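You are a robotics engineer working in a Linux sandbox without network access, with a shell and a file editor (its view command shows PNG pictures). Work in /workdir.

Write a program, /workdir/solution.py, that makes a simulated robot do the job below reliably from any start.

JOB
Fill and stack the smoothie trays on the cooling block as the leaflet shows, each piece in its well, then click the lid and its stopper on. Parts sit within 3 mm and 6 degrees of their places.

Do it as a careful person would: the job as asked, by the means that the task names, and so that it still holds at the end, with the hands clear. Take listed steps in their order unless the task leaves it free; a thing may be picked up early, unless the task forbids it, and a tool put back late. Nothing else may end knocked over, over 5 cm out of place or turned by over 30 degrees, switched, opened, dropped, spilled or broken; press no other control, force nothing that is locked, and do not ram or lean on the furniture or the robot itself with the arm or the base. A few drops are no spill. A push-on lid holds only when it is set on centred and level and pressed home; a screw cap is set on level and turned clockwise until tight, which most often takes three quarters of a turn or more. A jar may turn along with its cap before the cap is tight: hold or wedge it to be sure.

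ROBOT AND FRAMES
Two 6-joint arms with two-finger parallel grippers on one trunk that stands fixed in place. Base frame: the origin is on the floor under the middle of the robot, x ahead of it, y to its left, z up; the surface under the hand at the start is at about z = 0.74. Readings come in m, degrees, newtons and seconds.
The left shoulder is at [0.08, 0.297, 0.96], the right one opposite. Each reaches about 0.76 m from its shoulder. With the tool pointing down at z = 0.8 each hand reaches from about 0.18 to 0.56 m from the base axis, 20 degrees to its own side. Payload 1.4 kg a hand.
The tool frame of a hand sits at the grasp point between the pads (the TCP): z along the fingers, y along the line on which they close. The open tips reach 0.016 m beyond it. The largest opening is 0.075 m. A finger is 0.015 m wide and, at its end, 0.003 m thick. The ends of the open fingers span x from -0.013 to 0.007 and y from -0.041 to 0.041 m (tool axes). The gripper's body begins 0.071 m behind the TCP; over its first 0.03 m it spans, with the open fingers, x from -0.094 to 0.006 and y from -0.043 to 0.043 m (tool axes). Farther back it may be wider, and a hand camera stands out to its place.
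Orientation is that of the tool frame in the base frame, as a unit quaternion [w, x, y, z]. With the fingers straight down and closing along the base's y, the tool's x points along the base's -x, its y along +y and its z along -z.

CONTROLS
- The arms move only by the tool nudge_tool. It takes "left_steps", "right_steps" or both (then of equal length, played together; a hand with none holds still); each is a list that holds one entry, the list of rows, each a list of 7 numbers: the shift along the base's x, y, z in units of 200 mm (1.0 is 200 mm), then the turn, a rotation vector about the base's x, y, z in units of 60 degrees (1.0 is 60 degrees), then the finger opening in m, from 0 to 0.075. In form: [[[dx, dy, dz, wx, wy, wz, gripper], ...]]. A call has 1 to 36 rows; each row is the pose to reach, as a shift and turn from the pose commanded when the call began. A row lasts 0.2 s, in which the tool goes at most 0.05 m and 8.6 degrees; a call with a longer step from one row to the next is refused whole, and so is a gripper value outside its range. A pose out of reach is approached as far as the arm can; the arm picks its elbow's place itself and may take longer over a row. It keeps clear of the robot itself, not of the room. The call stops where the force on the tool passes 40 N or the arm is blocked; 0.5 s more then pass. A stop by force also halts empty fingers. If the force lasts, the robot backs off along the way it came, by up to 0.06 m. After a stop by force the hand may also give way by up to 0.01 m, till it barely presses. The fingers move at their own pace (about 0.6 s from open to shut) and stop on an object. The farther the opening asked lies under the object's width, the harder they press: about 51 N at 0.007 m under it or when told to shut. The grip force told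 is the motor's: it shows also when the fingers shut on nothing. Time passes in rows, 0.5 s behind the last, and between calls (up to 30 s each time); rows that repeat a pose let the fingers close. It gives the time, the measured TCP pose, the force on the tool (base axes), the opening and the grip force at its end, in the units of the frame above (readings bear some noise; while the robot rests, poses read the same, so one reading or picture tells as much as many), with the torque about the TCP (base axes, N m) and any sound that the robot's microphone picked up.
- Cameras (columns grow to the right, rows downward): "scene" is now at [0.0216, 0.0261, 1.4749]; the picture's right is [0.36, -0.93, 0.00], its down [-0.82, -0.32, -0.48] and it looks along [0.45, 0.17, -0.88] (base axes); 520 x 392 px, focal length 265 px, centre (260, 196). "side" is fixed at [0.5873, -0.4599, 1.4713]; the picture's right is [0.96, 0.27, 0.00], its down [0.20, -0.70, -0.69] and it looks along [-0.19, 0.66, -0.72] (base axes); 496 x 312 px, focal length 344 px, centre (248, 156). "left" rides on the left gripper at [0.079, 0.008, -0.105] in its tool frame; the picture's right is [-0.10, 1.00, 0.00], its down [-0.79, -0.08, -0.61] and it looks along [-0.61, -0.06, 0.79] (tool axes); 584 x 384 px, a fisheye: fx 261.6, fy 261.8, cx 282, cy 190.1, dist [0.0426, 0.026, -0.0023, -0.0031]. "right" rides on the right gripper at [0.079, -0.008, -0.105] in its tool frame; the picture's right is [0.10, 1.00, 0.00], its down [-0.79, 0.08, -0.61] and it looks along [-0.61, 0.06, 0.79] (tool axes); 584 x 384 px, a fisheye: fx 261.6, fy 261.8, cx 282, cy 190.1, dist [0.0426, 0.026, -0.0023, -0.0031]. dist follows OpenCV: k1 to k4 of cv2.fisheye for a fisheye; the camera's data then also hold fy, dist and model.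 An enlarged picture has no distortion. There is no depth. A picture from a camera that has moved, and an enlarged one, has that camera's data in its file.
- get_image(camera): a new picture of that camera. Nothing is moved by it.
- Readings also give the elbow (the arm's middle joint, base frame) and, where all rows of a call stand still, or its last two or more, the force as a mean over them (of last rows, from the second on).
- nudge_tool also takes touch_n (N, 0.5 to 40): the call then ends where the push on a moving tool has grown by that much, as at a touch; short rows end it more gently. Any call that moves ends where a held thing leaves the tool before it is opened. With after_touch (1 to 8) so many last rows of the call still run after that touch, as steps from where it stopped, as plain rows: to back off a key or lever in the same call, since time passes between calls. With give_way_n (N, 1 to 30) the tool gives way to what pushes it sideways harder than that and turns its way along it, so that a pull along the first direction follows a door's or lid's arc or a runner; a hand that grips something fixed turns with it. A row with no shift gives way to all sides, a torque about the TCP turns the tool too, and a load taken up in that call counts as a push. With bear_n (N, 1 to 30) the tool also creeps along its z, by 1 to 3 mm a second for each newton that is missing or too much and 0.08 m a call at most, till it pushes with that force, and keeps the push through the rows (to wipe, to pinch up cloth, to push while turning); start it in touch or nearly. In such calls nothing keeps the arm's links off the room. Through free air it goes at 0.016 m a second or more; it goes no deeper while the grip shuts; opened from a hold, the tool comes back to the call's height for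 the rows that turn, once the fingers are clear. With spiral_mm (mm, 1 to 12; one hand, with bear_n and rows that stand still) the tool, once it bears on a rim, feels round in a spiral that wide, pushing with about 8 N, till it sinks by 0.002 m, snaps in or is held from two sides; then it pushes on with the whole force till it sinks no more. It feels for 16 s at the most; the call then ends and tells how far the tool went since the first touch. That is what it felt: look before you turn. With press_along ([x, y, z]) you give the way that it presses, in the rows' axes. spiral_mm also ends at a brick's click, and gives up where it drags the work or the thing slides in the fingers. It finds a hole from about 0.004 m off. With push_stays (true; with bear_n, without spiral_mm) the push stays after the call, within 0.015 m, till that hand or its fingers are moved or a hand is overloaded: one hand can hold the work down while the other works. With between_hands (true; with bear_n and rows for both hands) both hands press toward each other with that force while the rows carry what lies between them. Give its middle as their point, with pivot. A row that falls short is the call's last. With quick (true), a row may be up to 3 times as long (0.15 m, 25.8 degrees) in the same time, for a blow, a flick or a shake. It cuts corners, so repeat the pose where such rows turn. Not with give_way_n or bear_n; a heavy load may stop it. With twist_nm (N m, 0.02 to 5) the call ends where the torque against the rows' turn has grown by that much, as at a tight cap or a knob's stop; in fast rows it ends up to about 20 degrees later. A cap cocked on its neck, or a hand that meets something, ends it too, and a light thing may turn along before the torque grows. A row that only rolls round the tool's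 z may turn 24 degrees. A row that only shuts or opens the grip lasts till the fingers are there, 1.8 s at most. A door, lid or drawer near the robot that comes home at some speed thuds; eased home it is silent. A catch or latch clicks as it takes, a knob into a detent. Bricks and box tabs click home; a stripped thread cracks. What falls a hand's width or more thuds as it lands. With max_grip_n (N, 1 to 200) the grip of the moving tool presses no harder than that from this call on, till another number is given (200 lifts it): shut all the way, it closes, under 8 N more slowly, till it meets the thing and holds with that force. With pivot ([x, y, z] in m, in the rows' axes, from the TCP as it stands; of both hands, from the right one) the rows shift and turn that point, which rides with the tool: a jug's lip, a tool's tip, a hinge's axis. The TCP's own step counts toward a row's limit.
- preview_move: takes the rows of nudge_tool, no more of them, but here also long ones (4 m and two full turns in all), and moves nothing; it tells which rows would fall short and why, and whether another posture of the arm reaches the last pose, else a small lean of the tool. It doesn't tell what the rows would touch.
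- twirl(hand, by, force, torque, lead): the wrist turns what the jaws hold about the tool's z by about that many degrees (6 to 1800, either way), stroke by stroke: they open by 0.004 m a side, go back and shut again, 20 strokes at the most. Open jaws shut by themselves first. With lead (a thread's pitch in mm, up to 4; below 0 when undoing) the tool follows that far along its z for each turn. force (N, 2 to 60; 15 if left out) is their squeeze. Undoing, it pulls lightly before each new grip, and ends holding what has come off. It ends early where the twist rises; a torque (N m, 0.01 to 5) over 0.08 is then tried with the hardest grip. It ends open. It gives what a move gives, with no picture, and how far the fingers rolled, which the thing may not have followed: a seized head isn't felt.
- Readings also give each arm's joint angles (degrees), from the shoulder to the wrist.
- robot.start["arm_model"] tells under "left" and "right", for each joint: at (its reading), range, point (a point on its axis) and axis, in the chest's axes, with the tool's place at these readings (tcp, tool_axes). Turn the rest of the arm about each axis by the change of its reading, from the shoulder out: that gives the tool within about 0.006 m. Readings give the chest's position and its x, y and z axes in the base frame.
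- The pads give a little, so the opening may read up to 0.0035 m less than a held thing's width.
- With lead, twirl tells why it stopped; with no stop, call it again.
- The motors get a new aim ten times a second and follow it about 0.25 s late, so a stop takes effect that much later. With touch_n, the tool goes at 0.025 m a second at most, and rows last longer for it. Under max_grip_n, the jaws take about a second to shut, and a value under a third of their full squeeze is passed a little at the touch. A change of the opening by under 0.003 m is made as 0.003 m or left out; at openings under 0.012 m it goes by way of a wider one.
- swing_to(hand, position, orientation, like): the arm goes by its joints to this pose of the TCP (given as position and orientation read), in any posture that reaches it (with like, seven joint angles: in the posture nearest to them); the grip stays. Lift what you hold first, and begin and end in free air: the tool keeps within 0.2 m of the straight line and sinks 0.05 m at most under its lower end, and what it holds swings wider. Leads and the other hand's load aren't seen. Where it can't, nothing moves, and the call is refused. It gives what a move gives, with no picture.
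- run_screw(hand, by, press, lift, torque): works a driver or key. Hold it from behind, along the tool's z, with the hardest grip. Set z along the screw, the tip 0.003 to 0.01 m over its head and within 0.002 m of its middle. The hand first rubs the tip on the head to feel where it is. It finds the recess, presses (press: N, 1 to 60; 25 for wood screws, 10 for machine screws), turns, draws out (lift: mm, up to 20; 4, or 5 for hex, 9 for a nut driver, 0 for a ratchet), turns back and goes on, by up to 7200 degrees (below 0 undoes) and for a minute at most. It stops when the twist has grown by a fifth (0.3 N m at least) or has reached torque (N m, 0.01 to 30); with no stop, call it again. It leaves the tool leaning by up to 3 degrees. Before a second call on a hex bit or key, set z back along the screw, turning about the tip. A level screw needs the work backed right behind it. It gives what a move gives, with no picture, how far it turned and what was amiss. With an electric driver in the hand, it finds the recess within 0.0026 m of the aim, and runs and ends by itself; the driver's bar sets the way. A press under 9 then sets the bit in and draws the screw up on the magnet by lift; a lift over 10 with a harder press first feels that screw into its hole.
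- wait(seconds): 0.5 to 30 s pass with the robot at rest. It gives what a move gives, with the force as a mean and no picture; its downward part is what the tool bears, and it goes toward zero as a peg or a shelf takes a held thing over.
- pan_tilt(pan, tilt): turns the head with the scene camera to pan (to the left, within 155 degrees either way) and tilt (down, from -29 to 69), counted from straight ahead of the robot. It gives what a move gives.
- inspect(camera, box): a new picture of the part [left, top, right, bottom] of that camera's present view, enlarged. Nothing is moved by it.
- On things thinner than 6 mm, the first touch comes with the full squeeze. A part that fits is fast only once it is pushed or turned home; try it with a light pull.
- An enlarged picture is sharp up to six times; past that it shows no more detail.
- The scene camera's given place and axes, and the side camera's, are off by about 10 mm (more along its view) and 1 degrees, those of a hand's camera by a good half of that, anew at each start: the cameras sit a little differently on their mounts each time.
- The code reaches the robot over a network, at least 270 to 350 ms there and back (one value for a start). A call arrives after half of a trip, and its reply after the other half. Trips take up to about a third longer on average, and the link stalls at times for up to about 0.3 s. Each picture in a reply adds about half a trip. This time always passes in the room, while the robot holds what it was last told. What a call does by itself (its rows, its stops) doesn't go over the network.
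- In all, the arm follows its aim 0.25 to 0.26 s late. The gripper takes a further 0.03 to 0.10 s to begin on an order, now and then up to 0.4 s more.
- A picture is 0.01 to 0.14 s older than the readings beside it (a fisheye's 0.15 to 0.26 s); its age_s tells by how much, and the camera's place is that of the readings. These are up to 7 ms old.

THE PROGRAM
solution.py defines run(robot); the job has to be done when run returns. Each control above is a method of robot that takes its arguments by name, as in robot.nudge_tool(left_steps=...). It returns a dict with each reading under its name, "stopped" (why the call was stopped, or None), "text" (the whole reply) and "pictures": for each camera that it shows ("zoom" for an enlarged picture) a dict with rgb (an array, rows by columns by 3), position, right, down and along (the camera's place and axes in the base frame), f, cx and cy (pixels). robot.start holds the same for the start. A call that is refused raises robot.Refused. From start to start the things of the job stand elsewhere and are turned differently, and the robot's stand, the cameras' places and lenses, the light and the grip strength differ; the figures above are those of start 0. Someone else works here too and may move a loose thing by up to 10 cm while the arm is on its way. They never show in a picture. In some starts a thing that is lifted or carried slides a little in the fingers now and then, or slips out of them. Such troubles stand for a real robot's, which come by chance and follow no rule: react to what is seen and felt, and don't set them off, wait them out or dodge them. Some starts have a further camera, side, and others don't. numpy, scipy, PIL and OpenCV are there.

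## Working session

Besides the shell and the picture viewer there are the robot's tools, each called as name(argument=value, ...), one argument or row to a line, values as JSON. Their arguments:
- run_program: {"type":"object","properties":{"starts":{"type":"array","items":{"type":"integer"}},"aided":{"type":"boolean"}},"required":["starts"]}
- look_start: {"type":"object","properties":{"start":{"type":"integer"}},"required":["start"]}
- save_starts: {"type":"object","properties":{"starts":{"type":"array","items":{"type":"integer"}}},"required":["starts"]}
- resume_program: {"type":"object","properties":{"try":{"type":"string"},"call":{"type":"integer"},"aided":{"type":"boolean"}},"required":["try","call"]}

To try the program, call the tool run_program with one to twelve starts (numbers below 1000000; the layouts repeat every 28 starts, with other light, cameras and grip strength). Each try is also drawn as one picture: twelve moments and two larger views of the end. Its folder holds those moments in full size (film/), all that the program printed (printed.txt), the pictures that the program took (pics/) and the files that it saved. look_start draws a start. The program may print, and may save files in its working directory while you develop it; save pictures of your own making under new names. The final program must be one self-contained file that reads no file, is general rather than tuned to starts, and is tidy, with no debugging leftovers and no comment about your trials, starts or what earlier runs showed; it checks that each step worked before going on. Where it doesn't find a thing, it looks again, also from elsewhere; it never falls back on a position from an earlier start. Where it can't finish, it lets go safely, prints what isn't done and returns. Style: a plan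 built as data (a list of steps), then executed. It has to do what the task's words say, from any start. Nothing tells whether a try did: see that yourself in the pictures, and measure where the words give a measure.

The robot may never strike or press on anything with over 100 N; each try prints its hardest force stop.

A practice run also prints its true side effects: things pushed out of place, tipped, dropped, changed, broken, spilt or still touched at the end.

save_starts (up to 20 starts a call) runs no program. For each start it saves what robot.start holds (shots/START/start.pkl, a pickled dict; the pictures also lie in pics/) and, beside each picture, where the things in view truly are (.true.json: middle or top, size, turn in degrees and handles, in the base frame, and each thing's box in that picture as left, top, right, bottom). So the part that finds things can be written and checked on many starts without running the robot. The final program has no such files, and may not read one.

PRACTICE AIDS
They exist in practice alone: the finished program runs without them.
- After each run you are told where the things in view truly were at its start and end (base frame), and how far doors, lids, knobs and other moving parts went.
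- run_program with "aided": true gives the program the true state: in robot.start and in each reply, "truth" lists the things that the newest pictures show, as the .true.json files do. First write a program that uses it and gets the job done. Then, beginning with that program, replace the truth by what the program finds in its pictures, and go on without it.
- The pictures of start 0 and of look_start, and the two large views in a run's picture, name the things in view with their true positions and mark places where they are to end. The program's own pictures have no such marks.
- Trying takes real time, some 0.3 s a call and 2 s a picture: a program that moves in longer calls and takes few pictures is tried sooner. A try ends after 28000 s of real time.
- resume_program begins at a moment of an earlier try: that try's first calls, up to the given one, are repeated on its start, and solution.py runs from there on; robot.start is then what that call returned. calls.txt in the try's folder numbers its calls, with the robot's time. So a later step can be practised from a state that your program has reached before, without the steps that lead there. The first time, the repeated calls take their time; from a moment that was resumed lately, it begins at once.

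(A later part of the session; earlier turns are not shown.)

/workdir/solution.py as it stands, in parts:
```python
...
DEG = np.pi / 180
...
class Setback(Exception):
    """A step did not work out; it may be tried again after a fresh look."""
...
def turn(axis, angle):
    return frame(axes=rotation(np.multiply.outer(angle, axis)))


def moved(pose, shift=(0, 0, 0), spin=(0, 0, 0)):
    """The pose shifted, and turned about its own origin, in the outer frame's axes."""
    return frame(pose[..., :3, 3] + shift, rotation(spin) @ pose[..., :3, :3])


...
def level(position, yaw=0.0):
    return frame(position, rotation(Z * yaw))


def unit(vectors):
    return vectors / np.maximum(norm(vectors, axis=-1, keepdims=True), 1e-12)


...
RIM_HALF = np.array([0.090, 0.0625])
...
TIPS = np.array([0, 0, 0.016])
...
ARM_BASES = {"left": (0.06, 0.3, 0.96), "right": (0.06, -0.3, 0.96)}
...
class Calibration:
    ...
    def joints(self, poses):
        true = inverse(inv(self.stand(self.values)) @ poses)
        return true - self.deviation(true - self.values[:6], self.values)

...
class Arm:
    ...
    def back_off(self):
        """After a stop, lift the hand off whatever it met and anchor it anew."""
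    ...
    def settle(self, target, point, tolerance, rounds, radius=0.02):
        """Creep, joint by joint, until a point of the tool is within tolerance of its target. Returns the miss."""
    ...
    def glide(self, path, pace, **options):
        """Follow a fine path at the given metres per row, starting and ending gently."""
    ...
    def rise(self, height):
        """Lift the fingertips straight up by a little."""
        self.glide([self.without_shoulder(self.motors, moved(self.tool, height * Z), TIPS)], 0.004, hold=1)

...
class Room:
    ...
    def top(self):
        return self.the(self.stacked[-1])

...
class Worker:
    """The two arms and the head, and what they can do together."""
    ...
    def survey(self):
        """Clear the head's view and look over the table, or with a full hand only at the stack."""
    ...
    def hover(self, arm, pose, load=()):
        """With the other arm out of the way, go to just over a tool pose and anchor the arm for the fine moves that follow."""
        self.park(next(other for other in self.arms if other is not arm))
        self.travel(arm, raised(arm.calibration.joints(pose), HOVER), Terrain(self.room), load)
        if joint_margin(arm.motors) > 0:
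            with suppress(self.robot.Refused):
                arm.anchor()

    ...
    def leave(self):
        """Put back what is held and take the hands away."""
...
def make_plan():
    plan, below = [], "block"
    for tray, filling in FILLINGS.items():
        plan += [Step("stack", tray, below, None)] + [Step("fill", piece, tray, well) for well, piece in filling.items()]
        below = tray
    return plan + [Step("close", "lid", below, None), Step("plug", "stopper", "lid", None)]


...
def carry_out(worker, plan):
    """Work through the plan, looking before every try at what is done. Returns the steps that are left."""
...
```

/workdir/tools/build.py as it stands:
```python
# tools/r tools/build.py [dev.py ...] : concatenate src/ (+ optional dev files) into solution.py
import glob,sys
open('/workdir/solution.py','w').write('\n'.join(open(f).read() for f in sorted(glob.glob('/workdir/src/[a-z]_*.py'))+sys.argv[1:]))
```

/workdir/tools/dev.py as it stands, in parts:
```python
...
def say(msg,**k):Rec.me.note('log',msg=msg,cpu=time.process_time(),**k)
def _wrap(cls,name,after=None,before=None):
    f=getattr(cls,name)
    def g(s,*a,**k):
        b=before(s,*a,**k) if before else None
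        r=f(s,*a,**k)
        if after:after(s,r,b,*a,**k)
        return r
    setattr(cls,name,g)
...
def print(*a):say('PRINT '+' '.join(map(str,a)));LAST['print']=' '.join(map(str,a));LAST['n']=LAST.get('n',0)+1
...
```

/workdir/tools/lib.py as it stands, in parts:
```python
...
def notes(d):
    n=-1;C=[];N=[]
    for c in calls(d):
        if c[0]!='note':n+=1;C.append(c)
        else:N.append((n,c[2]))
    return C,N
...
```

```bash
cd /workdir; cat tools/dev.py tools/rec.py tools/x3.py tools/x12.py; cat tools/t19.py
```

```text
# ---- development tracing (never part of the final file)
import sys as _sys
_MD=np.r_[[1e3]*3,[1/DEG]*3]
def _f(v,k=1):return '['+' '.join(f'{x:.{k}f}' for x in np.ravel(v))+']'
def _d(a,b):return _f(np.concatenate(difference(a,b))*_MD)
def _p(p):return f'{_f(p[:3,3]*1e3)} yaw {yaw_of(p)/DEG:.0f} tilt {np.arccos(np.clip(p[2,2],-1,1))/DEG:.1f}'
def say(msg,**k):Rec.me.note('log',msg=msg,cpu=time.process_time(),**k)
def _wrap(cls,name,after=None,before=None):
    f=getattr(cls,name)
    def g(s,*a,**k):
        b=before(s,*a,**k) if before else None
        r=f(s,*a,**k)
        if after:after(s,r,b,*a,**k)
        return r
    setattr(cls,name,g)
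_fit=fit;LAST={}
def fit(views,shape,start,*a,**k):
    r=_fit(views,shape,start,*a,**k);who=_sys._getframe(1).f_code.co_name;LAST[who]=(r,start)
    if who in('sight','check_hold','watch_hold','nest','calibrate','sight_hole'):say(f'{who} {shape.colour} sup {r.support:.2f} d {_d(r.pose,start)}',who=who,view=(views[0].pose,views[0].cast),start=start,pose=r.pose,colour=shape.colour,sup=r.support)
    return r
_rp=resting_pose
def resting_pose(views,thing,floors,*a,**k):
    r=_rp(views,thing,floors,*a,**k);say(f'resting {thing.kind} sup {r.support:.2f} {_p(r.pose)} floors {_f(floors,3)}',who='resting',views=[(v.pose,v.cast,v.n) for v in views],start=thing.pose.copy(),pose=r.pose,kind=thing.kind,floors=floors,sup=r.support);return r
_wrap(Camera,'enlarge',lambda s,r,b,*a:setattr(r,'n',Rec.me.n))
def state(w):
    r=w.room;g=w.held
    return dict(arms=[(a.calibration.values,a.calibration.covariance,a.calibration.mount,a.camera.cast,a.aim,a.links,a.opening) for a in w.arms],room={k:v for k,v in r.__dict__.items() if k in('block_top','stacked','board','table_edge','misalignment','head','relays')},cast=r.camera.cast,things=[(t.kind,t.pose,t.support) for t in r.things],clicked=w.clicked,step=w.step and tuple(w.step),held=g and (g.arm.side,g.thing.kind,g.thing.pose,g.pose,g.hold,g.width,g.onward))
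def _survey(w,r,b):say('survey '+'/'.join(k[0] for k in w.room.stacked)+' '+' '.join(f'{k[:3]}{len(w.room.all(k))}' for k in BODIES if w.room.all(k)),state=state(w),who='survey',stack_view=w.room.stack_view.n)
_wrap(Worker,'survey',_survey)
_wrap(Worker,'attempt',before=lambda w,plan,todo:say(f'=== {describe(todo[0])}',state=state(w),step=tuple(todo[0])))
def _g(g):return f'{g.arm.side} {g.thing.kind} at {_p(g.thing.pose)} cost {g.cost:.1f} w {g.width} lean {tilt_of(g.pose)/DEG:.0f} on {g.onward and round(g.onward,1)}'
_wrap(Worker,'choose',lambda w,g,b,*a:say('choose '+_g(g)))
_wrap(Worker,'approach',lambda w,g,b,*a:say('approach '+_g(g)))
_wrap(Worker,'carry',lambda w,r,b,*a:say(f'carried to {_p(r)} lean {tilt_of(r@w.held.hold)/DEG:.0f}',state=state(w),goal=r))
_wrap(Worker,'lower',lambda w,r,b,goal,h,*a,**k:say(f'lowered h {h*1e3:.1f} miss {r*1e3:.1f} off {_d(w.held.arm.tool@inv(w.held.hold),goal)}',state=state(w),goal=goal))
_wrap(Arm,'settle',lambda s,r,b,t,p,tol,*a,**k:say(f'settle {Rec.me.n-b} calls miss {r*1e3:.1f}/{tol*1e3:.1f} off {_d(s.tool@frame(p),t@frame(p))}',who='settle',calls=Rec.me.n-b,miss=r,tol=tol),lambda *a,**k:Rec.me.n)
_wrap(Arm,'shut',lambda s,r,b,*a:say(f'shut gap {s.gap*1e3:.1f} force {s.grip_force}'))
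_n=nested
def nested(t,b):r=_n(t,b);say(f'nested {r} {t.kind} d {_d(t.pose,b.pose@frame(RISE[t.kind]*Z))}');return r
_wrap(Arm,'press',lambda s,r,b,*a:say(f'press {s.clicked} calls {Rec.me.n-b}'),lambda *a:Rec.me.n)
def _sits(s,r,b,kind,seat,*a):
    f=LAST.pop('fits',None)
    if f:say(f'sits {kind} {r} sup {f[0].support:.2f} d {_d(f[0].pose,seat)}',who='sits',kind=kind,seat=seat,pose=f[0].pose,sup=f[0].support,ok=r,quiet=1)
_wrap(Room,'sits',_sits)
_print=print
def print(*a):say('PRINT '+' '.join(map(str,a)));LAST['print']=' '.join(map(str,a));LAST['n']=LAST.get('n',0)+1
def restore(robot,d,call):
    """Rebuild a Worker from the last state note at or before a call of an earlier try."""
    f=open(f'/workdir/runs/{d}/calls.pkl','rb');n=-1;first=None
    while n<=call:
        try:c=pickle.load(f)
        except EOFError:break
        first=first or c[2]
        if c[0]!='note':n+=1
        elif 'state' in c[2]:note=c[2]
    st=note['state'];robot.start=dict(robot.start,pictures={k:{**p,'rgb':cv2.imdecode(p['rgb'],1)} for k,p in first['pictures'].items()})
    w=Worker(robot);w.ready=True;w.step=st.get('step') and Step(*st['step']);w.clicked=st['clicked'];w.room.__dict__.update(st['room']);w.room.camera.cast=st['cast'];w.room.things=[Thing(*t) for t in st['things']]
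    for a,v in zip(w.arms,st['arms']):a.calibration.values,a.calibration.covariance,a.calibration.mount,a.camera.cast,a.aim,a.links,a.opening=v;a.anchored=True
    if st['held']:side,kind,tp,*rest=st['held'];w.held=Grasp(0,w.arms[side=='right'],Thing(kind,tp),*rest)
    return w,note
_run=run
def run(robot):
    robot=Rec(robot)
    try:(globals().get('experiment') or _run)(robot)
    except Exception:print(traceback.format_exc()[-900:])
    _print('cpu',round(time.process_time()),'prints',LAST.get('n'),LAST.get('print','')[:70])
_wrap(Arm,'push',lambda s,r,b,j,p,F:say(f'push {_f(F)} moved {_d(s.tool@frame(p),b@frame(p))}'),lambda s,*a:s.tool)

import pickle,time,traceback
def _pack(r):
    r=dict(r);r['pictures']={k:{**p,'rgb':cv2.imencode('.png',p['rgb'])[1]} for k,p in r.get('pictures',{}).items()};return r
class Rec:
    def __init__(s,robot):s.r=robot;s.start=robot.start;s.Refused=robot.Refused;s.f=open('calls.pkl','wb');s.n=0;pickle.dump(('start',{},_pack(robot.start)),s.f);Rec.me=s
    def note(s,tag,**k):pickle.dump(('note',tag,k),s.f);s.f.flush()
    def __getattr__(s,n):
        def f(**k):
            r=getattr(s.r,n)(**k);s.n+=1;pickle.dump((n,k,_pack(r)),s.f);s.f.flush();return r
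        return f

def experiment(robot):
    w=Worker(robot);left=carry_out(w,[s for s in make_plan() if s.action!='fill']);w.leave();print('left',len(left))

# practice harness: let go of a carried thing at a random row, to exercise the recovery
_H={'rows':None}
_nudge=Arm.nudge
def _nudge2(s,shifts,spins,**o):
    w=_H.get('w')
    if _H['rows'] is None or not w.held or w.held.arm is not s:return _nudge(s,shifts,spins,**o)
    k=_H['rows']
    if k>=len(shifts):_H['rows']-=len(shifts);return _nudge(s,shifts,spins,**o)
    _H['rows']=None;op=s.opening
    if k:
        r=_nudge(s,shifts[:k],spins[:k],**o)
        if r['stopped']:return r
    say(f'PRINT DROP {w.held.thing.kind} at {_p(s.tool@inv(w.held.hold))}')
    s.opening=min(s.gap+.008,.075);_nudge(s,np.zeros((4,3)),np.zeros((4,3)))
    s.opening=op;r=dict(_nudge(s,np.zeros((6,3)),np.zeros((6,3))));r['stopped']='harness';return r
Arm.nudge=_nudge2
_shut0=Arm.shut
def _shut2(s,force,width):
    _shut0(s,force,width);kind=_H['kind'];R=_H['rng']
    first=kind not in _H.setdefault('had',set());_H['had'].add(kind);_H['rows']=int(R.integers(*((10,30) if kind=='lid' else (6,45)))) if first and R.random()<{'stopper':.5,'lid':1}.get(kind,.35) else None
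Arm.shut=_shut2
def _pk(w,g,seat):_H.update(w=w,kind=g.thing.kind,rows=None);_H.setdefault('rng',np.random.default_rng(int(w.robot.start['pictures']['scene']['rgb'].sum())))
_wrap(Worker,'pick',before=_pk)

def experiment(robot):
    w=Worker(robot);left=carry_out(w,[s for s in make_plan() if s.action!='fill']);w.leave();print('left',len(left))
from lib import *
from types import SimpleNamespace as NS
def world(st):
    room=object.__new__(Room);room.__dict__.update({k:v for k,v in st['room'].items() if k!='table_edge'});room.phantoms=[];room.block_top=st['room'].get('block_top',.77);room.relays=st['room'].get('relays',st['room'].get('half_righted',[]));room.things=[Thing(*t) for t in st['things']];arms=[]
    for side,v in zip(ARM_BASES,st['arms']):c=Calibration(ARM_BASES[side],v[2]);c.values=v[0];arms.append(NS(side=side,calibration=c))
    return room,arms
if __name__=='__main__':
 for d in sys.argv[1:]:
  C,N=notes(d)
  for n,k in N:
    if 'state' in k:st=k['state']
    if k.get('msg','').startswith('===') :s0=st
    if k.get('who')=='resting':last=k
    if (k.get('msg','').startswith('approach') or 'within reach' in k.get('msg','')) and 'tray' not in k['msg'].split(' at ')[0].split(':')[-1] and tilt_of(last['pose'])>TOPPLED:
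        room,arms=world(s0);th=min(room.all(last['kind']),key=lambda t:norm(t.place-last['pose'][:3,3]));th.pose=room.top_up(last['pose']);out=''
        for it in range(4):
            g=min((best_grasp(a,Terrain(room,th),th,None,[]) for a in arms),key=lambda g:g.cost);room.things.remove(th)
            P,c=relay_poses(g,room);c=c+pose_costs(g.arm,Terrain(room),P@g.hold,g.opening);p=P[c.argmin()]
            out+=f' {np.arccos(th.pose[2,2])/DEG:.0f} [{g.arm.side[0]} w{g.width*1e3:.0f} c{g.cost:.0f} l{tilt_of(g.pose)/DEG:.0f} -> ({p[0,3]:.2f},{p[1,3]:.2f}) c{c.min():.0f} l{tilt_of(p@g.hold)/DEG:.0f}]';th.pose=p;room.things.append(th)
            if tilt_of(p)<45*DEG:break
        print(d[9:],n,th.kind,out,round(tilt_of(p)/DEG))
def at(d,n):
    C,N=notes(d);return (C,N,*world([k['state'] for m,k in N if 'state' in k and m<=n][-1]))
def lastpic(C,n,cam):return max(i for i in range(n+1) if C[i][0]=='inspect' and C[i][1]['camera']==cam)
def why(room,arms,th,top=6):
    import lib
    T=Terrain(room,th);taken,held,w,c=holds(th,0,0);P=th.pose@taken
    for a in arms:
        J=a.calibration.joints(P);m=joint_margin(J);ok=np.where(m>-3*DEG)[0];R=[]
        for i in ok:
            cr=T.crowding(P[i:i+1],hand_points(w[i]+GRIPS[th.kind].opening))[0]
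            rd=transform(a.calibration.base@forward(J[i]),np.vstack([PALM,HAND_CAMERA]));op=(rd[:,::2]-[PLATE_EDGE,PLATE_TOP]).max(-1).min()
            R.append((cr+25*((.024-op).clip(0)/.016)**2+c[i]+10*(m[i]<0),cr,op*1e3,w[i]*1e3,c[i],tilt_of(P[i])/DEG,*J[i]/DEG))
        print(a.side,len(ok));print(np.array(sorted(R)[:top]).round(0))
def track(d,a,b,zmin=.8):
    C,N=notes(d);prev={}
    for n in range(a,min(b,len(C))):
        out=[]
        for i,t in enumerate(C[n][2].get('truth') or []):
            key=(i,t['name']);v=(*np.round(np.array(t['centre'])*1e3).astype(int).tolist(),int(t['yaw']),int(t['tilt']))
            if t['centre'][2]>zmin and prev.get(key)!=v and (key in prev or t['size'][0]>.1):out.append(f"{t['name'].split()[0][:4]}{i}{v}".replace(' ',''))
            prev[key]=v
        if out:print(n,*out)
def grips(d,a,b):
    C,N=notes(d);out=[]
    for n in range(a,b+1):
        c=C[n]
        if c[0]=='nudge_tool':h='left' if 'left_steps' in c[1] else 'right';o=f"{c[1][h+'_steps'][0][-1][-1]*1e3:.1f}"
        elif c[0]=='swing_to':h=c[1]['hand'];o='SW'
        else:continue
        out.append(f"{n}:{o}>{c[2][h+'_finger_gap']*1e3:.1f}/{c[2][h+'_finger_force']}"+('!' if c[2]['stopped'] else ''))
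    print(d[9:],*out)
def lastshut(d,n):
    C,N=notes(d);return max(m for m,k in N if m<=n and k.get('msg','').startswith('shut'))
def gseq(d,a=0,b=9999,k=150):
    C,N=notes(d);out=[];t=0;prev=None
    for n,c in enumerate(C):
        if c[0]=='nudge_tool' and a<=n<=b:
            h='left' if 'left_steps' in c[1] else 'right';r=c[1][h+'_steps'][0];key=(h,r[-1][-1],c[2][h+'_finger_gap'])
            if key!=prev or 'max_grip_n' in c[1] or c[2]['stopped']:out.append(f"{'['+str(c[1]['max_grip_n'])+']' if 'max_grip_n' in c[1] else ''}{r[-1][-1]*1e3:.1f}>{c[2][h+'_finger_gap']*1e3:.1f}"+(f"/{c[2][h+'_finger_force']}" if c[2][h+'_finger_force']>.25 else '')+'!'*bool(c[2]['stopped']))
            prev=key
    print(d,len(out),*out[:k])
def stackmoves(d,a,b):
    C,N=notes(d);prev=None
    for n in range(a,b+1):
        T=C[n][2].get('truth') or [];M=[k['msg'][:24] for m,k in N if m==n and 'msg' in k and not k['msg'].startswith('settle')]
        S={t['name'][0]:(*np.round(np.array(t['centre'])*1e3).astype(int).tolist(),int(t['tilt'])) for t in T if t['size'][0]>.15 and t['name'][0] in 'cp'}
        P=np.array([t['centre'] for t in T if t['size'][0]<.05])
        if prev and len(P)==len(prev[1]):
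            mv=norm(P-prev[1],axis=1)*1e3;ds={k:tuple(np.subtract(v,prev[0][k]).tolist()) for k,v in S.items() if k in prev[0] and v!=prev[0][k]}
            if mv.max()>1.5 or ds or M:print(n,*M,C[n][2].get('heard') or '',str(ds).replace(' ',''),f'pieces {mv.mean():.1f}/{mv.max():.1f}')
        if T:prev=S,P
```

```bash
cd /workdir; cat > tools/x21.py <<'E'

# practice harness: knock the stack with a finger, to exercise the recovery
_K={'n':0}
def _knock(w,plan,todo):
    room=w.room
    R=_K.setdefault('rng',np.random.default_rng(int(w.robot.start['pictures']['scene']['rgb'].sum())))
    which=_K.setdefault('which',['green tray','pink tray','pink tray'][R.integers(3)])
    if _K['n'] or w.held or room.stacked[-1]!=which or todo[0].well!='middle':return
    _K['n']=1;arm=w.arms[0];top=room.top
    for k in range(3):
        n=max((top.pose[:3,i]*s for i in (0,1) for s in (1,-1)),key=lambda v:v@unit(np.array([-.2,1,0])))
        i=int(abs(n@top.pose[:3,1])>.7);along=np.cross(Z,n)
        p=top.place+n*(RIM_HALF[i]+.025)+along*R.uniform(-.6,.6)*RIM_HALF[1-i]+(.016-.008)*Z
        az=np.arctan2(*(p-ARM_BASES['left'])[1::-1]);pose=level(p,az)@turn(Y,np.pi-20*DEG)
        arm.opening=.004;w.hover(arm,pose);arm.settle(pose,TIPS,.002,3)
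        try:arm.glide(arm.calibration.joints(np.array([moved(pose,-n*d+Z*max(d-.03,0)*.3) for d in np.linspace(0,.06+.012*k,8)])),.04)
        except Setback as e:say(str(e));arm.back_off()
        arm.rise(.03);w.survey();top=room.top
        say(f'PRINT KNOCK {which} askew {room.askew} stacked {room.stacked}')
        if room.stacked[-1]!=which or room.askew:break
    raise Setback('knocked')
_wrap(Worker,'attempt',before=_knock)

def experiment(robot):
    w=Worker(robot);left=carry_out(w,[s for s in make_plan() if s.well in (None,'long 1','middle')]);w.leave();print('left',len(left),'askew',w.room.askew)
E
tools/r tools/build.py tools/rec.py tools/dev.py tools/x21.py; wc -l solution.py; cp -r src src_065
```

```text
2272 solution.py
```

run_program(
  starts=[14009,2801,402,405],
  aided=true,
)

```text
start 14009: the program ran to its end; ended at 1940 s after 963 calls; force stops 0; side effects: none; picture: runs/065_start14009/film.png
truly, at the start (base frame, m): cooling block middle [0.553, 0.241, 0.755], turned -97.0 degrees; yellow freezer tray middle [0.575, 0.62, 0.768], turned -90.0 degrees; banana round middle [0.432, -0.087, 0.76], turned 10.0 degrees; banana round middle [0.429, -0.029, 0.76], turned 13.0 degrees; banana round middle [0.384, 0.131, 0.75], turned -9.0 degrees; large date middle [0.484, -0.03, 0.758], turned -8.0 degrees; large date middle [0.485, 0.027, 0.758], turned 0.0 degrees; green freezer tray middle [0.54, 0.432, 0.768], turned 0.0 degrees; banana round middle [0.432, 0.082, 0.76], turned 11.0 degrees; dried apricot middle [0.409, 0.02, 0.758], turned 174.0 degrees; banana round middle [0.336, -0.143, 0.76], turned -4.0 degrees; brazil nut middle [0.516, -0.141, 0.758], turned -146.0 degrees; brazil nut middle [0.486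, -0.088, 0.758], turned 1.0 degrees; pink freezer tray middle [0.415, 0.62, 0.768], turned -90.0 degrees; dried apricot middle [0.345, 0.03, 0.758], turned -142.0 degrees; banana round middle [0.376, -0.084, 0.76], turned -11.0 degrees
truly, at the end (base frame, m): cooling block middle [0.553, 0.24, 0.755], turned -97.0 degrees; yellow freezer tray middle [0.552, 0.239, 0.783], turned -97.0 degrees; banana round middle [0.432, -0.087, 0.76], turned 10.0 degrees; banana round middle [0.429, -0.029, 0.76], turned 13.0 degrees; banana round middle [0.554, 0.241, 0.782], turned 78.0 degrees; large date middle [0.529, 0.294, 0.842], turned -97.0 degrees; large date middle [0.485, 0.027, 0.758], turned 0.0 degrees; green freezer tray middle [0.552, 0.239, 0.814], turned -98.0 degrees; banana round middle [0.432, 0.082, 0.76], turned 11.0 degrees; dried apricot middle [0.409, 0.02, 0.758], turned 174.0 degrees; banana round middle [0.551, 0.239, 0.844], turned 47.0 degrees; brazil nut middle [0.364, 0.175, 0.748], turned -120.0 degrees; brazil nut middle [0.575, 0.186, 0.811], turned 83.0 degrees; pink freezer tray middle [0.552, 0.239, 0.845], turned -98.0 degrees; dried apricot middle [0.345, 0.03, 0.758], turned -142.0 degrees; banana round middle [0.376, -0.084, 0.76], turned -11.0 degrees
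cpu 72 prints 3 left 0 askew False

start 2801: the program ran to its end; ended at 1163 s after 602 calls; force stops 0; side effects: none; picture: runs/065_start2801/film.png
truly, at the start (base frame, m): cooling block middle [0.485, 0.276, 0.755], turned -94.0 degrees; yellow freezer tray middle [0.58, 0.669, 0.768], turned -119.0 degrees; banana round middle [0.382, -0.037, 0.76], turned 10.0 degrees; banana round middle [0.436, -0.035, 0.76], turned -153.0 degrees; banana round middle [0.343, 0.076, 0.76], turned 33.0 degrees; large date middle [0.434, 0.02, 0.758], turned -8.0 degrees; large date middle [0.435, 0.077, 0.758], turned 0.0 degrees; green freezer tray middle [0.484, 0.479, 0.768], turned 2.0 degrees; banana round middle [0.382, 0.132, 0.76], turned 11.0 degrees; dried apricot middle [0.35, 0.023, 0.758], turned 163.0 degrees; banana round middle [0.326, -0.09, 0.76], turned -16.0 degrees; brazil nut middle [0.435, -0.09, 0.758], turned -1.0 degrees; brazil nut middle [0.618, -0.125, 0.754], turned 131.0 degrees; pink freezer tray middle [0.352, 0.704, 0.768], turned -78.0 degrees; dried apricot middle [0.276, 0.079, 0.753], turned 5.0 degrees; banana round middle [0.326, -0.034, 0.76], turned -11.0 degrees
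truly, at the end (base frame, m): cooling block middle [0.484, 0.266, 0.755], turned -91.0 degrees; yellow freezer tray middle [0.483, 0.266, 0.783], turned -90.0 degrees; banana round middle [0.483, 0.266, 0.782], turned 106.0 degrees; banana round middle [0.436, -0.035, 0.76], turned -153.0 degrees; banana round middle [0.343, 0.076, 0.76], turned 33.0 degrees; large date middle [0.453, 0.314, 0.78], turned 88.0 degrees; large date middle [0.435, 0.077, 0.758], turned 0.0 degrees; green freezer tray middle [0.482, 0.266, 0.814], turned -91.0 degrees; banana round middle [0.382, 0.132, 0.76], turned 11.0 degrees; dried apricot middle [0.35, 0.023, 0.758], turned 163.0 degrees; banana round middle [0.482, 0.267, 0.844], turned -153.0 degrees; brazil nut middle [0.509, 0.218, 0.811], turned -90.0 degrees; brazil nut middle [0.618, -0.125, 0.754], turned 132.0 degrees; pink freezer tray middle [0.482, 0.267, 0.845], turned -91.0 degrees; dried apricot middle [0.276, 0.079, 0.753], turned 5.0 degrees; banana round middle [0.326, -0.034, 0.76], turned -11.0 degrees
cpu 50 prints 2 left 0 askew False

start 402: the program ran to its end; ended at 1294 s after 693 calls; force stops 0; side effects: none; picture: runs/065_start402/film.png
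truly, at the start (base frame, m): cooling block middle [0.432, 0.194, 0.755], turned -6.0 degrees; yellow freezer tray middle [0.469, 0.563, 0.768], turned -91.0 degrees; banana round middle [0.211, -0.183, 0.755], turned -103.0 degrees; banana round middle [0.329, -0.078, 0.76], turned 13.0 degrees; banana round middle [0.332, -0.021, 0.76], turned 11.0 degrees; large date middle [0.446, -0.19, 0.758], turned 173.0 degrees; large date middle [0.385, -0.023, 0.758], turned 0.0 degrees; green freezer tray middle [0.43, 0.376, 0.768], turned -1.0 degrees; banana round middle [0.332, 0.032, 0.76], turned 11.0 degrees; dried apricot middle [0.277, -0.081, 0.758], turned -10.0 degrees; banana round middle [0.306, -0.193, 0.76], turned -130.0 degrees; brazil nut middle [0.225, -0.125, 0.748], turned -88.0 degrees; brazil nut middle [0.387, -0.17, 0.758], turned 173.0 degrees; pink freezer tray middle [0.263, 0.449, 0.768], turned -92.0 degrees; dried apricot middle [0.274, -0.024, 0.758], turned -18.0 degrees; banana round middle [0.386, -0.072, 0.76], turned 48.0 degrees
truly, at the end (base frame, m): cooling block middle [0.433, 0.167, 0.755], turned -8.0 degrees; yellow freezer tray middle [0.432, 0.166, 0.783], turned 172.0 degrees; banana round middle [0.367, -0.141, 0.765], turned 170.0 degrees; banana round middle [0.329, -0.078, 0.76], turned 13.0 degrees; banana round middle [0.431, 0.165, 0.844], turned 31.0 degrees; large date middle [0.485, 0.186, 0.842], turned 172.0 degrees; large date middle [0.385, -0.023, 0.758], turned 0.0 degrees; green freezer tray middle [0.432, 0.166, 0.814], turned -8.0 degrees; banana round middle [0.391, 0.025, 0.76], turned 12.0 degrees; dried apricot middle [0.277, -0.081, 0.758], turned -10.0 degrees; banana round middle [0.432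, 0.163, 0.782], turned -94.0 degrees; brazil nut middle [0.225, -0.125, 0.748], turned -88.0 degrees; brazil nut middle [0.486, 0.188, 0.811], turned 172.0 degrees; pink freezer tray middle [0.431, 0.165, 0.845], turned 172.0 degrees; dried apricot middle [0.274, -0.024, 0.758], turned -18.0 degrees; banana round middle [0.386, -0.072, 0.76], turned 48.0 degrees
cpu 63 prints 3 left 0 askew False

start 405: the program ran to its end; ended at 2218 s after 1072 calls; force stops 0; side effects: none; picture: runs/065_start405/film.png
truly, at the start (base frame, m): cooling block middle [0.515, 0.194, 0.755], turned -88.0 degrees; yellow freezer tray middle [0.575, 0.57, 0.768], turned -90.0 degrees; banana round middle [0.432, -0.137, 0.76], turned 10.0 degrees; banana round middle [0.429, -0.079, 0.76], turned 13.0 degrees; banana round middle [0.432, -0.022, 0.76], turned 11.0 degrees; large date middle [0.484, -0.08, 0.758], turned -8.0 degrees; large date middle [0.485, -0.023, 0.758], turned 0.0 degrees; green freezer tray middle [0.54, 0.382, 0.768], turned 0.0 degrees; banana round middle [0.482, 0.043, 0.76], turned 69.0 degrees; dried apricot middle [0.377, -0.081, 0.758], turned -10.0 degrees; banana round middle [0.371, -0.21, 0.76], turned 165.0 degrees; brazil nut middle [0.529, -0.182, 0.758], turned -139.0 degrees; brazil nut middle [0.486, -0.138, 0.758], turned 1.0 degrees; pink freezer tray middle [0.415, 0.57, 0.768], turned -90.0 degrees; dried apricot middle [0.558, 0.032, 0.758], turned -2.0 degrees; banana round middle [0.337, -0.151, 0.76], turned 29.0 degrees
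truly, at the end (base frame, m): cooling block middle [0.516, 0.192, 0.755], turned -88.0 degrees; yellow freezer tray middle [0.516, 0.191, 0.783], turned -88.0 degrees; banana round middle [0.432, -0.137, 0.76], turned 10.0 degrees; banana round middle [0.429, -0.079, 0.76], turned 13.0 degrees; banana round middle [0.432, -0.022, 0.76], turned 11.0 degrees; large date middle [0.485, 0.238, 0.842], turned -88.0 degrees; large date middle [0.485, -0.023, 0.758], turned 0.0 degrees; green freezer tray middle [0.515, 0.191, 0.814], turned -89.0 degrees; banana round middle [0.482, 0.043, 0.76], turned 69.0 degrees; dried apricot middle [0.378, -0.081, 0.758], turned -10.0 degrees; banana round middle [0.513, 0.191, 0.844], turned -173.0 degrees; brazil nut middle [0.363, 0.116, 0.748], turned -119.0 degrees; brazil nut middle [0.544, 0.143, 0.811], turned -89.0 degrees; pink freezer tray middle [0.515, 0.19, 0.845], turned -88.0 degrees; dried apricot middle [0.515, 0.191, 0.811], turned -10.0 degrees; banana round middle [0.515, 0.191, 0.782], turned 118.0 degrees
cpu 86 prints 5 left 2 askew False
```

```bash
cd /workdir; tools/r <<'E'
from t19 import *
for s in (14009,2801,402,405):
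    d=f'065_start{s}';C,N=notes(d);print(d)
    for n,k in N:
        m=k.get('msg','')
        if m.startswith(('PRINT','===')):print(' ',n,m[:110])
E
```

```text
065_start14009
  62 === yellow tray on the block
  103 === date in the yellow tray (long 1)
  145 === banana in the yellow tray (middle)
  183 === green tray on the yellow tray
  226 === nut in the green tray (long 1)
  255 === nut in the green tray (long 1)
  284 === nut in the green tray (long 1)
  309 === nut in the green tray (long 1)
  340 === nut in the green tray (long 1)
  366 === nut in the green tray (long 1)
  391 === nut in the green tray (long 1)
  419 === nut in the green tray (long 1)
  445 === nut in the green tray (long 1)
  467 PRINT nut in the green tray (long 1): the nut can't be put down as it is held
  470 === nut in the green tray (long 1)
  485 === nut in the green tray (long 1)
  524 === nut in the green tray (long 1)
  560 === apricot in the green tray (middle)
  600 === apricot in the green tray (middle)
  634 === pink tray on the green tray
  676 === date in the pink tray (long 1)
  705 === date in the pink tray (long 1)
  756 PRINT KNOCK pink tray askew False stacked ['block', 'yellow tray', 'green tray', 'pink tray']
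  769 PRINT KNOCK pink tray askew False stacked ['block', 'yellow tray', 'green tray', 'pink tray']
  781 PRINT KNOCK pink tray askew False stacked ['block', 'yellow tray', 'green tray', 'pink tray']
  781 PRINT banana in the pink tray (middle): knocked
  787 === banana in the pink tray (middle)
  827 === lid on the pink tray
  856 === lid on the pink tray
  898 === stopper on the lid
  923 === stopper on the lid
  963 PRINT left 0 askew False
065_start2801
  72 === yellow tray on the block
  116 === date in the yellow tray (long 1)
  153 === banana in the yellow tray (middle)
  196 === green tray on the yellow tray
  238 === nut in the green tray (long 1)
  270 === apricot in the green tray (middle)
  308 === pink tray on the green tray
  351 === date in the pink tray (long 1)
  400 PRINT KNOCK pink tray askew False stacked ['block', 'yellow tray', 'green tray', 'pink tray']
  411 PRINT KNOCK pink tray askew False stacked ['block', 'yellow tray', 'green tray', 'pink tray']
  423 PRINT KNOCK pink tray askew False stacked ['block', 'yellow tray', 'green tray', 'pink tray']
  423 PRINT banana in the pink tray (middle): knocked
  429 === date in the pink tray (long 1)
  461 === banana in the pink tray (middle)
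  499 === lid on the pink tray
  539 === stopper on the lid
  564 === stopper on the lid
  602 PRINT left 0 askew False
065_start402
  64 === yellow tray on the block
  106 === date in the yellow tray (long 1)
  139 === banana in the yellow tray (middle)
  143 PRINT banana in the yellow tray (middle): the banana is no longer where it was
  151 === banana in the yellow tray (middle)
  188 === green tray on the yellow tray
  227 === nut in the green tray (long 1)
  253 === nut in the green tray (long 1)
  308 PRINT KNOCK green tray askew False stacked ['block', 'yellow tray', 'green tray']
  320 PRINT KNOCK green tray askew False stacked ['block', 'yellow tray', 'green tray']
  333 PRINT KNOCK green tray askew False stacked ['block', 'yellow tray', 'green tray']
  333 PRINT apricot in the green tray (middle): knocked
  340 === nut in the green tray (long 1)
  375 === apricot in the green tray (middle)
  411 === pink tray on the green tray
  449 === date in the pink tray (long 1)
  477 === date in the pink tray (long 1)
  511 === banana in the pink tray (middle)
  551 === banana in the pink tray (middle)
  584 === lid on the pink tray
  628 === stopper on the lid
  653 === stopper on the lid
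  693 PRINT left 0 askew False
065_start405
  62 === yellow tray on the block
  104 === date in the yellow tray (long 1)
  142 === date in the yellow tray (long 1)
  178 === banana in the yellow tray (middle)
  218 === green tray on the yellow tray
  262 === nut in the green tray (long 1)
  292 === nut in the green tray (long 1)
  322 === nut in the green tray (long 1)
  359 === apricot in the green tray (middle)
  396 === pink tray on the green tray
  436 === date in the pink tray (long 1)
  484 PRINT KNOCK pink tray askew False stacked ['block', 'yellow tray', 'green tray', 'pink tray']
  495 PRINT KNOCK pink tray askew False stacked ['block', 'yellow tray', 'green tray', 'pink tray']
  507 PRINT KNOCK pink tray askew False stacked ['block', 'yellow tray', 'green tray', 'pink tray']
  507 PRINT banana in the pink tray (middle): knocked
  513 === date in the pink tray (long 1)
  548 === banana in the pink tray (middle)
  585 === lid on the pink tray
  615 === lid on the pink tray
  644 === lid on the pink tray
  673 === lid on the pink tray
  702 === lid on the pink tray
  731 === lid on the pink tray
  761 === lid on the pink tray
  772 PRINT lid on the pink tray: the fingers did not get round the lid
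  779 === lid on the pink tray
  811 === lid on the pink tray
  840 === lid on the pink tray
  871 === lid on the pink tray
  904 === lid on the pink tray
  929 === lid on the pink tray
  959 === lid on the pink tray
  989 === lid on the pink tray
  1016 === lid on the pink tray
  1046 === lid on the pink tray
  1059 PRINT lid on the pink tray: the lid can't be put down as it is held
  1062 === lid on the pink tray
  1062 PRINT lid on the pink tray: the lid can't be put down as it is held
  1072 PRINT left 2 askew False
```

```bash
cd /workdir; tools/r <<'E'
from t19 import *
d='065_start405';C,N=notes(d)
for n,k in N:
    m=k.get('msg','')
    if 580<n<790 and m.startswith(('PRINT','===','choose','approach','carried','survey','shut','check')):print(' ',n,m[:140])
E
```

```text
  585 survey b/y/g/p ban5 apr2 dat3 nut1 sto1 pin1 lid1 hol1
  585 === lid on the pink tray
  585 choose right lid at [646.8 -82.3 757.0] yaw 1 tilt 0.0 cost 8.3 w 0.038 lean 38 on None
  588 approach right lid at [648.7 -84.7 757.3] yaw 1 tilt 0.3 cost 8.4 w 0.038 lean 38 on None
  598 shut gap 36.0 force 43.5
  600 check_hold grey sup 0.86 d [-1.1 0.1 0.1 -0.5 -0.3 -0.8]
  603 carried to [648.7 -84.7 757.3] yaw 1 tilt 0.3 lean 37
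  604 check_hold grey sup 0.86 d [0.0 -0.0 0.0 0.0 -0.0 0.0]
  615 survey b/y/g/p ban5 apr2 dat3 nut1 sto1 pin1 lid1 hol1
  615 === lid on the pink tray
  615 choose right lid at [647.7 -85.8 757.0] yaw 1 tilt 0.0 cost 21.6 w 0.038 lean 38 on None
  618 approach right lid at [649.1 -88.9 756.5] yaw 1 tilt 0.4 cost 19.7 w 0.038 lean 37 on None
  625 shut gap 37.0 force 44.0
  627 check_hold grey sup 0.77 d [-1.7 -0.1 -0.2 -0.0 -0.0 -0.1]
  630 carried to [649.1 -88.9 756.5] yaw 1 tilt 0.4 lean 37
  631 check_hold grey sup 0.80 d [0.0 -0.0 -0.0 0.0 0.0 -0.0]
  644 survey b/y/g/p ban5 apr2 dat3 nut1 sto1 pin1 lid1 hol1
  644 === lid on the pink tray
  644 choose right lid at [648.5 -89.6 757.0] yaw 1 tilt 0.1 cost 24.5 w 0.038 lean 38 on None
  647 approach right lid at [650.7 -91.1 758.1] yaw 1 tilt 0.3 cost 20.8 w 0.038 lean 38 on None
  656 shut gap 37.0 force 43.5
  658 check_hold grey sup 0.83 d [-1.1 -0.0 0.7 -0.1 -0.5 0.1]
  661 carried to [650.7 -91.1 758.1] yaw 1 tilt 0.3 lean 37
  662 check_hold grey sup 0.83 d [0.0 -0.0 0.0 0.0 0.0 0.0]
  673 survey b/y/g/p ban5 apr2 dat3 nut1 sto1 pin1 lid1 hol1
  673 === lid on the pink tray
  673 choose right lid at [649.8 -89.0 757.0] yaw 1 tilt 0.0 cost 27.7 w 0.038 lean 38 on None
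  676 approach right lid at [651.2 -90.9 756.9] yaw 0 tilt 0.3 cost 21.8 w 0.038 lean 37 on None
  685 shut gap 37.0 force 42.6
  687 check_hold grey sup 0.78 d [-2.3 -0.1 0.7 -0.0 -0.3 -0.2]
  690 carried to [651.2 -90.9 756.9] yaw 0 tilt 0.3 lean 37
  691 check_hold grey sup 0.78 d [-0.0 0.0 -0.1 0.0 0.0 -0.0]
  702 survey b/y/g/p ban5 apr2 dat3 nut1 sto1 pin1 lid1 hol1
  702 === lid on the pink tray
  702 choose right lid at [651.4 -91.1 757.0] yaw 1 tilt 0.0 cost 30.9 w 0.038 lean 38 on None
  705 approach right lid at [653.7 -94.0 755.9] yaw 0 tilt 0.3 cost 23.2 w 0.038 lean 38 on None
  713 shut gap 37.0 force 44.2
  715 check_hold grey sup 0.82 d [-2.3 -0.1 -1.5 -0.6 0.1 -0.4]
  718 carried to [653.7 -94.0 755.9] yaw 0 tilt 0.3 lean 38
  719 check_hold grey sup 0.85 d [-0.0 0.1 -0.0 0.1 -0.0 -0.0]
  731 survey b/y/g/p ban5 apr2 dat3 nut1 sto1 pin1 lid1 hol1
  731 === lid on the pink tray
  731 choose right lid at [652.1 -93.8 757.0] yaw 0 tilt 0.0 cost 33.7 w 0.038 lean 37 on None
  734 approach right lid at [656.8 -95.6 759.2] yaw 0 tilt 0.3 cost 25.0 w 0.038 lean 38 on None
  743 shut gap 37.0 force 43.1
  745 check_hold grey sup 0.81 d [3.3 -0.1 -0.1 0.1 0.2 -0.2]
  748 carried to [656.8 -95.6 759.2] yaw 0 tilt 0.3 lean 38
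  749 check_hold grey sup 0.83 d [-0.0 -0.0 -0.1 0.0 0.1 -0.0]
  761 survey b/y/g/p ban5 apr2 dat3 nut1 sto1 pin1 lid1 hol1
  761 === lid on the pink tray
  761 choose right lid at [656.5 -96.4 758.3] yaw 0 tilt 6.8 cost 37.4 w 0.038 lean 38 on None
  764 approach right lid at [659.2 -97.9 756.0] yaw 0 tilt 6.8 cost 25.2 w 0.038 lean 38 on None
  772 PRINT lid on the pink tray: the fingers did not get round the lid
  779 survey b/y/g/p ban5 apr2 dat3 nut1 sto1 pin1 lid1 hol1
  779 === lid on the pink tray
  779 choose right lid at [659.4 -95.3 758.5] yaw 2 tilt 6.5 cost 39.4 w 0.038 lean 40 on None
  782 approach right lid at [663.7 -98.2 756.9] yaw 1 tilt 6.3 cost 23.9 w 0.038 lean 40 on None
```

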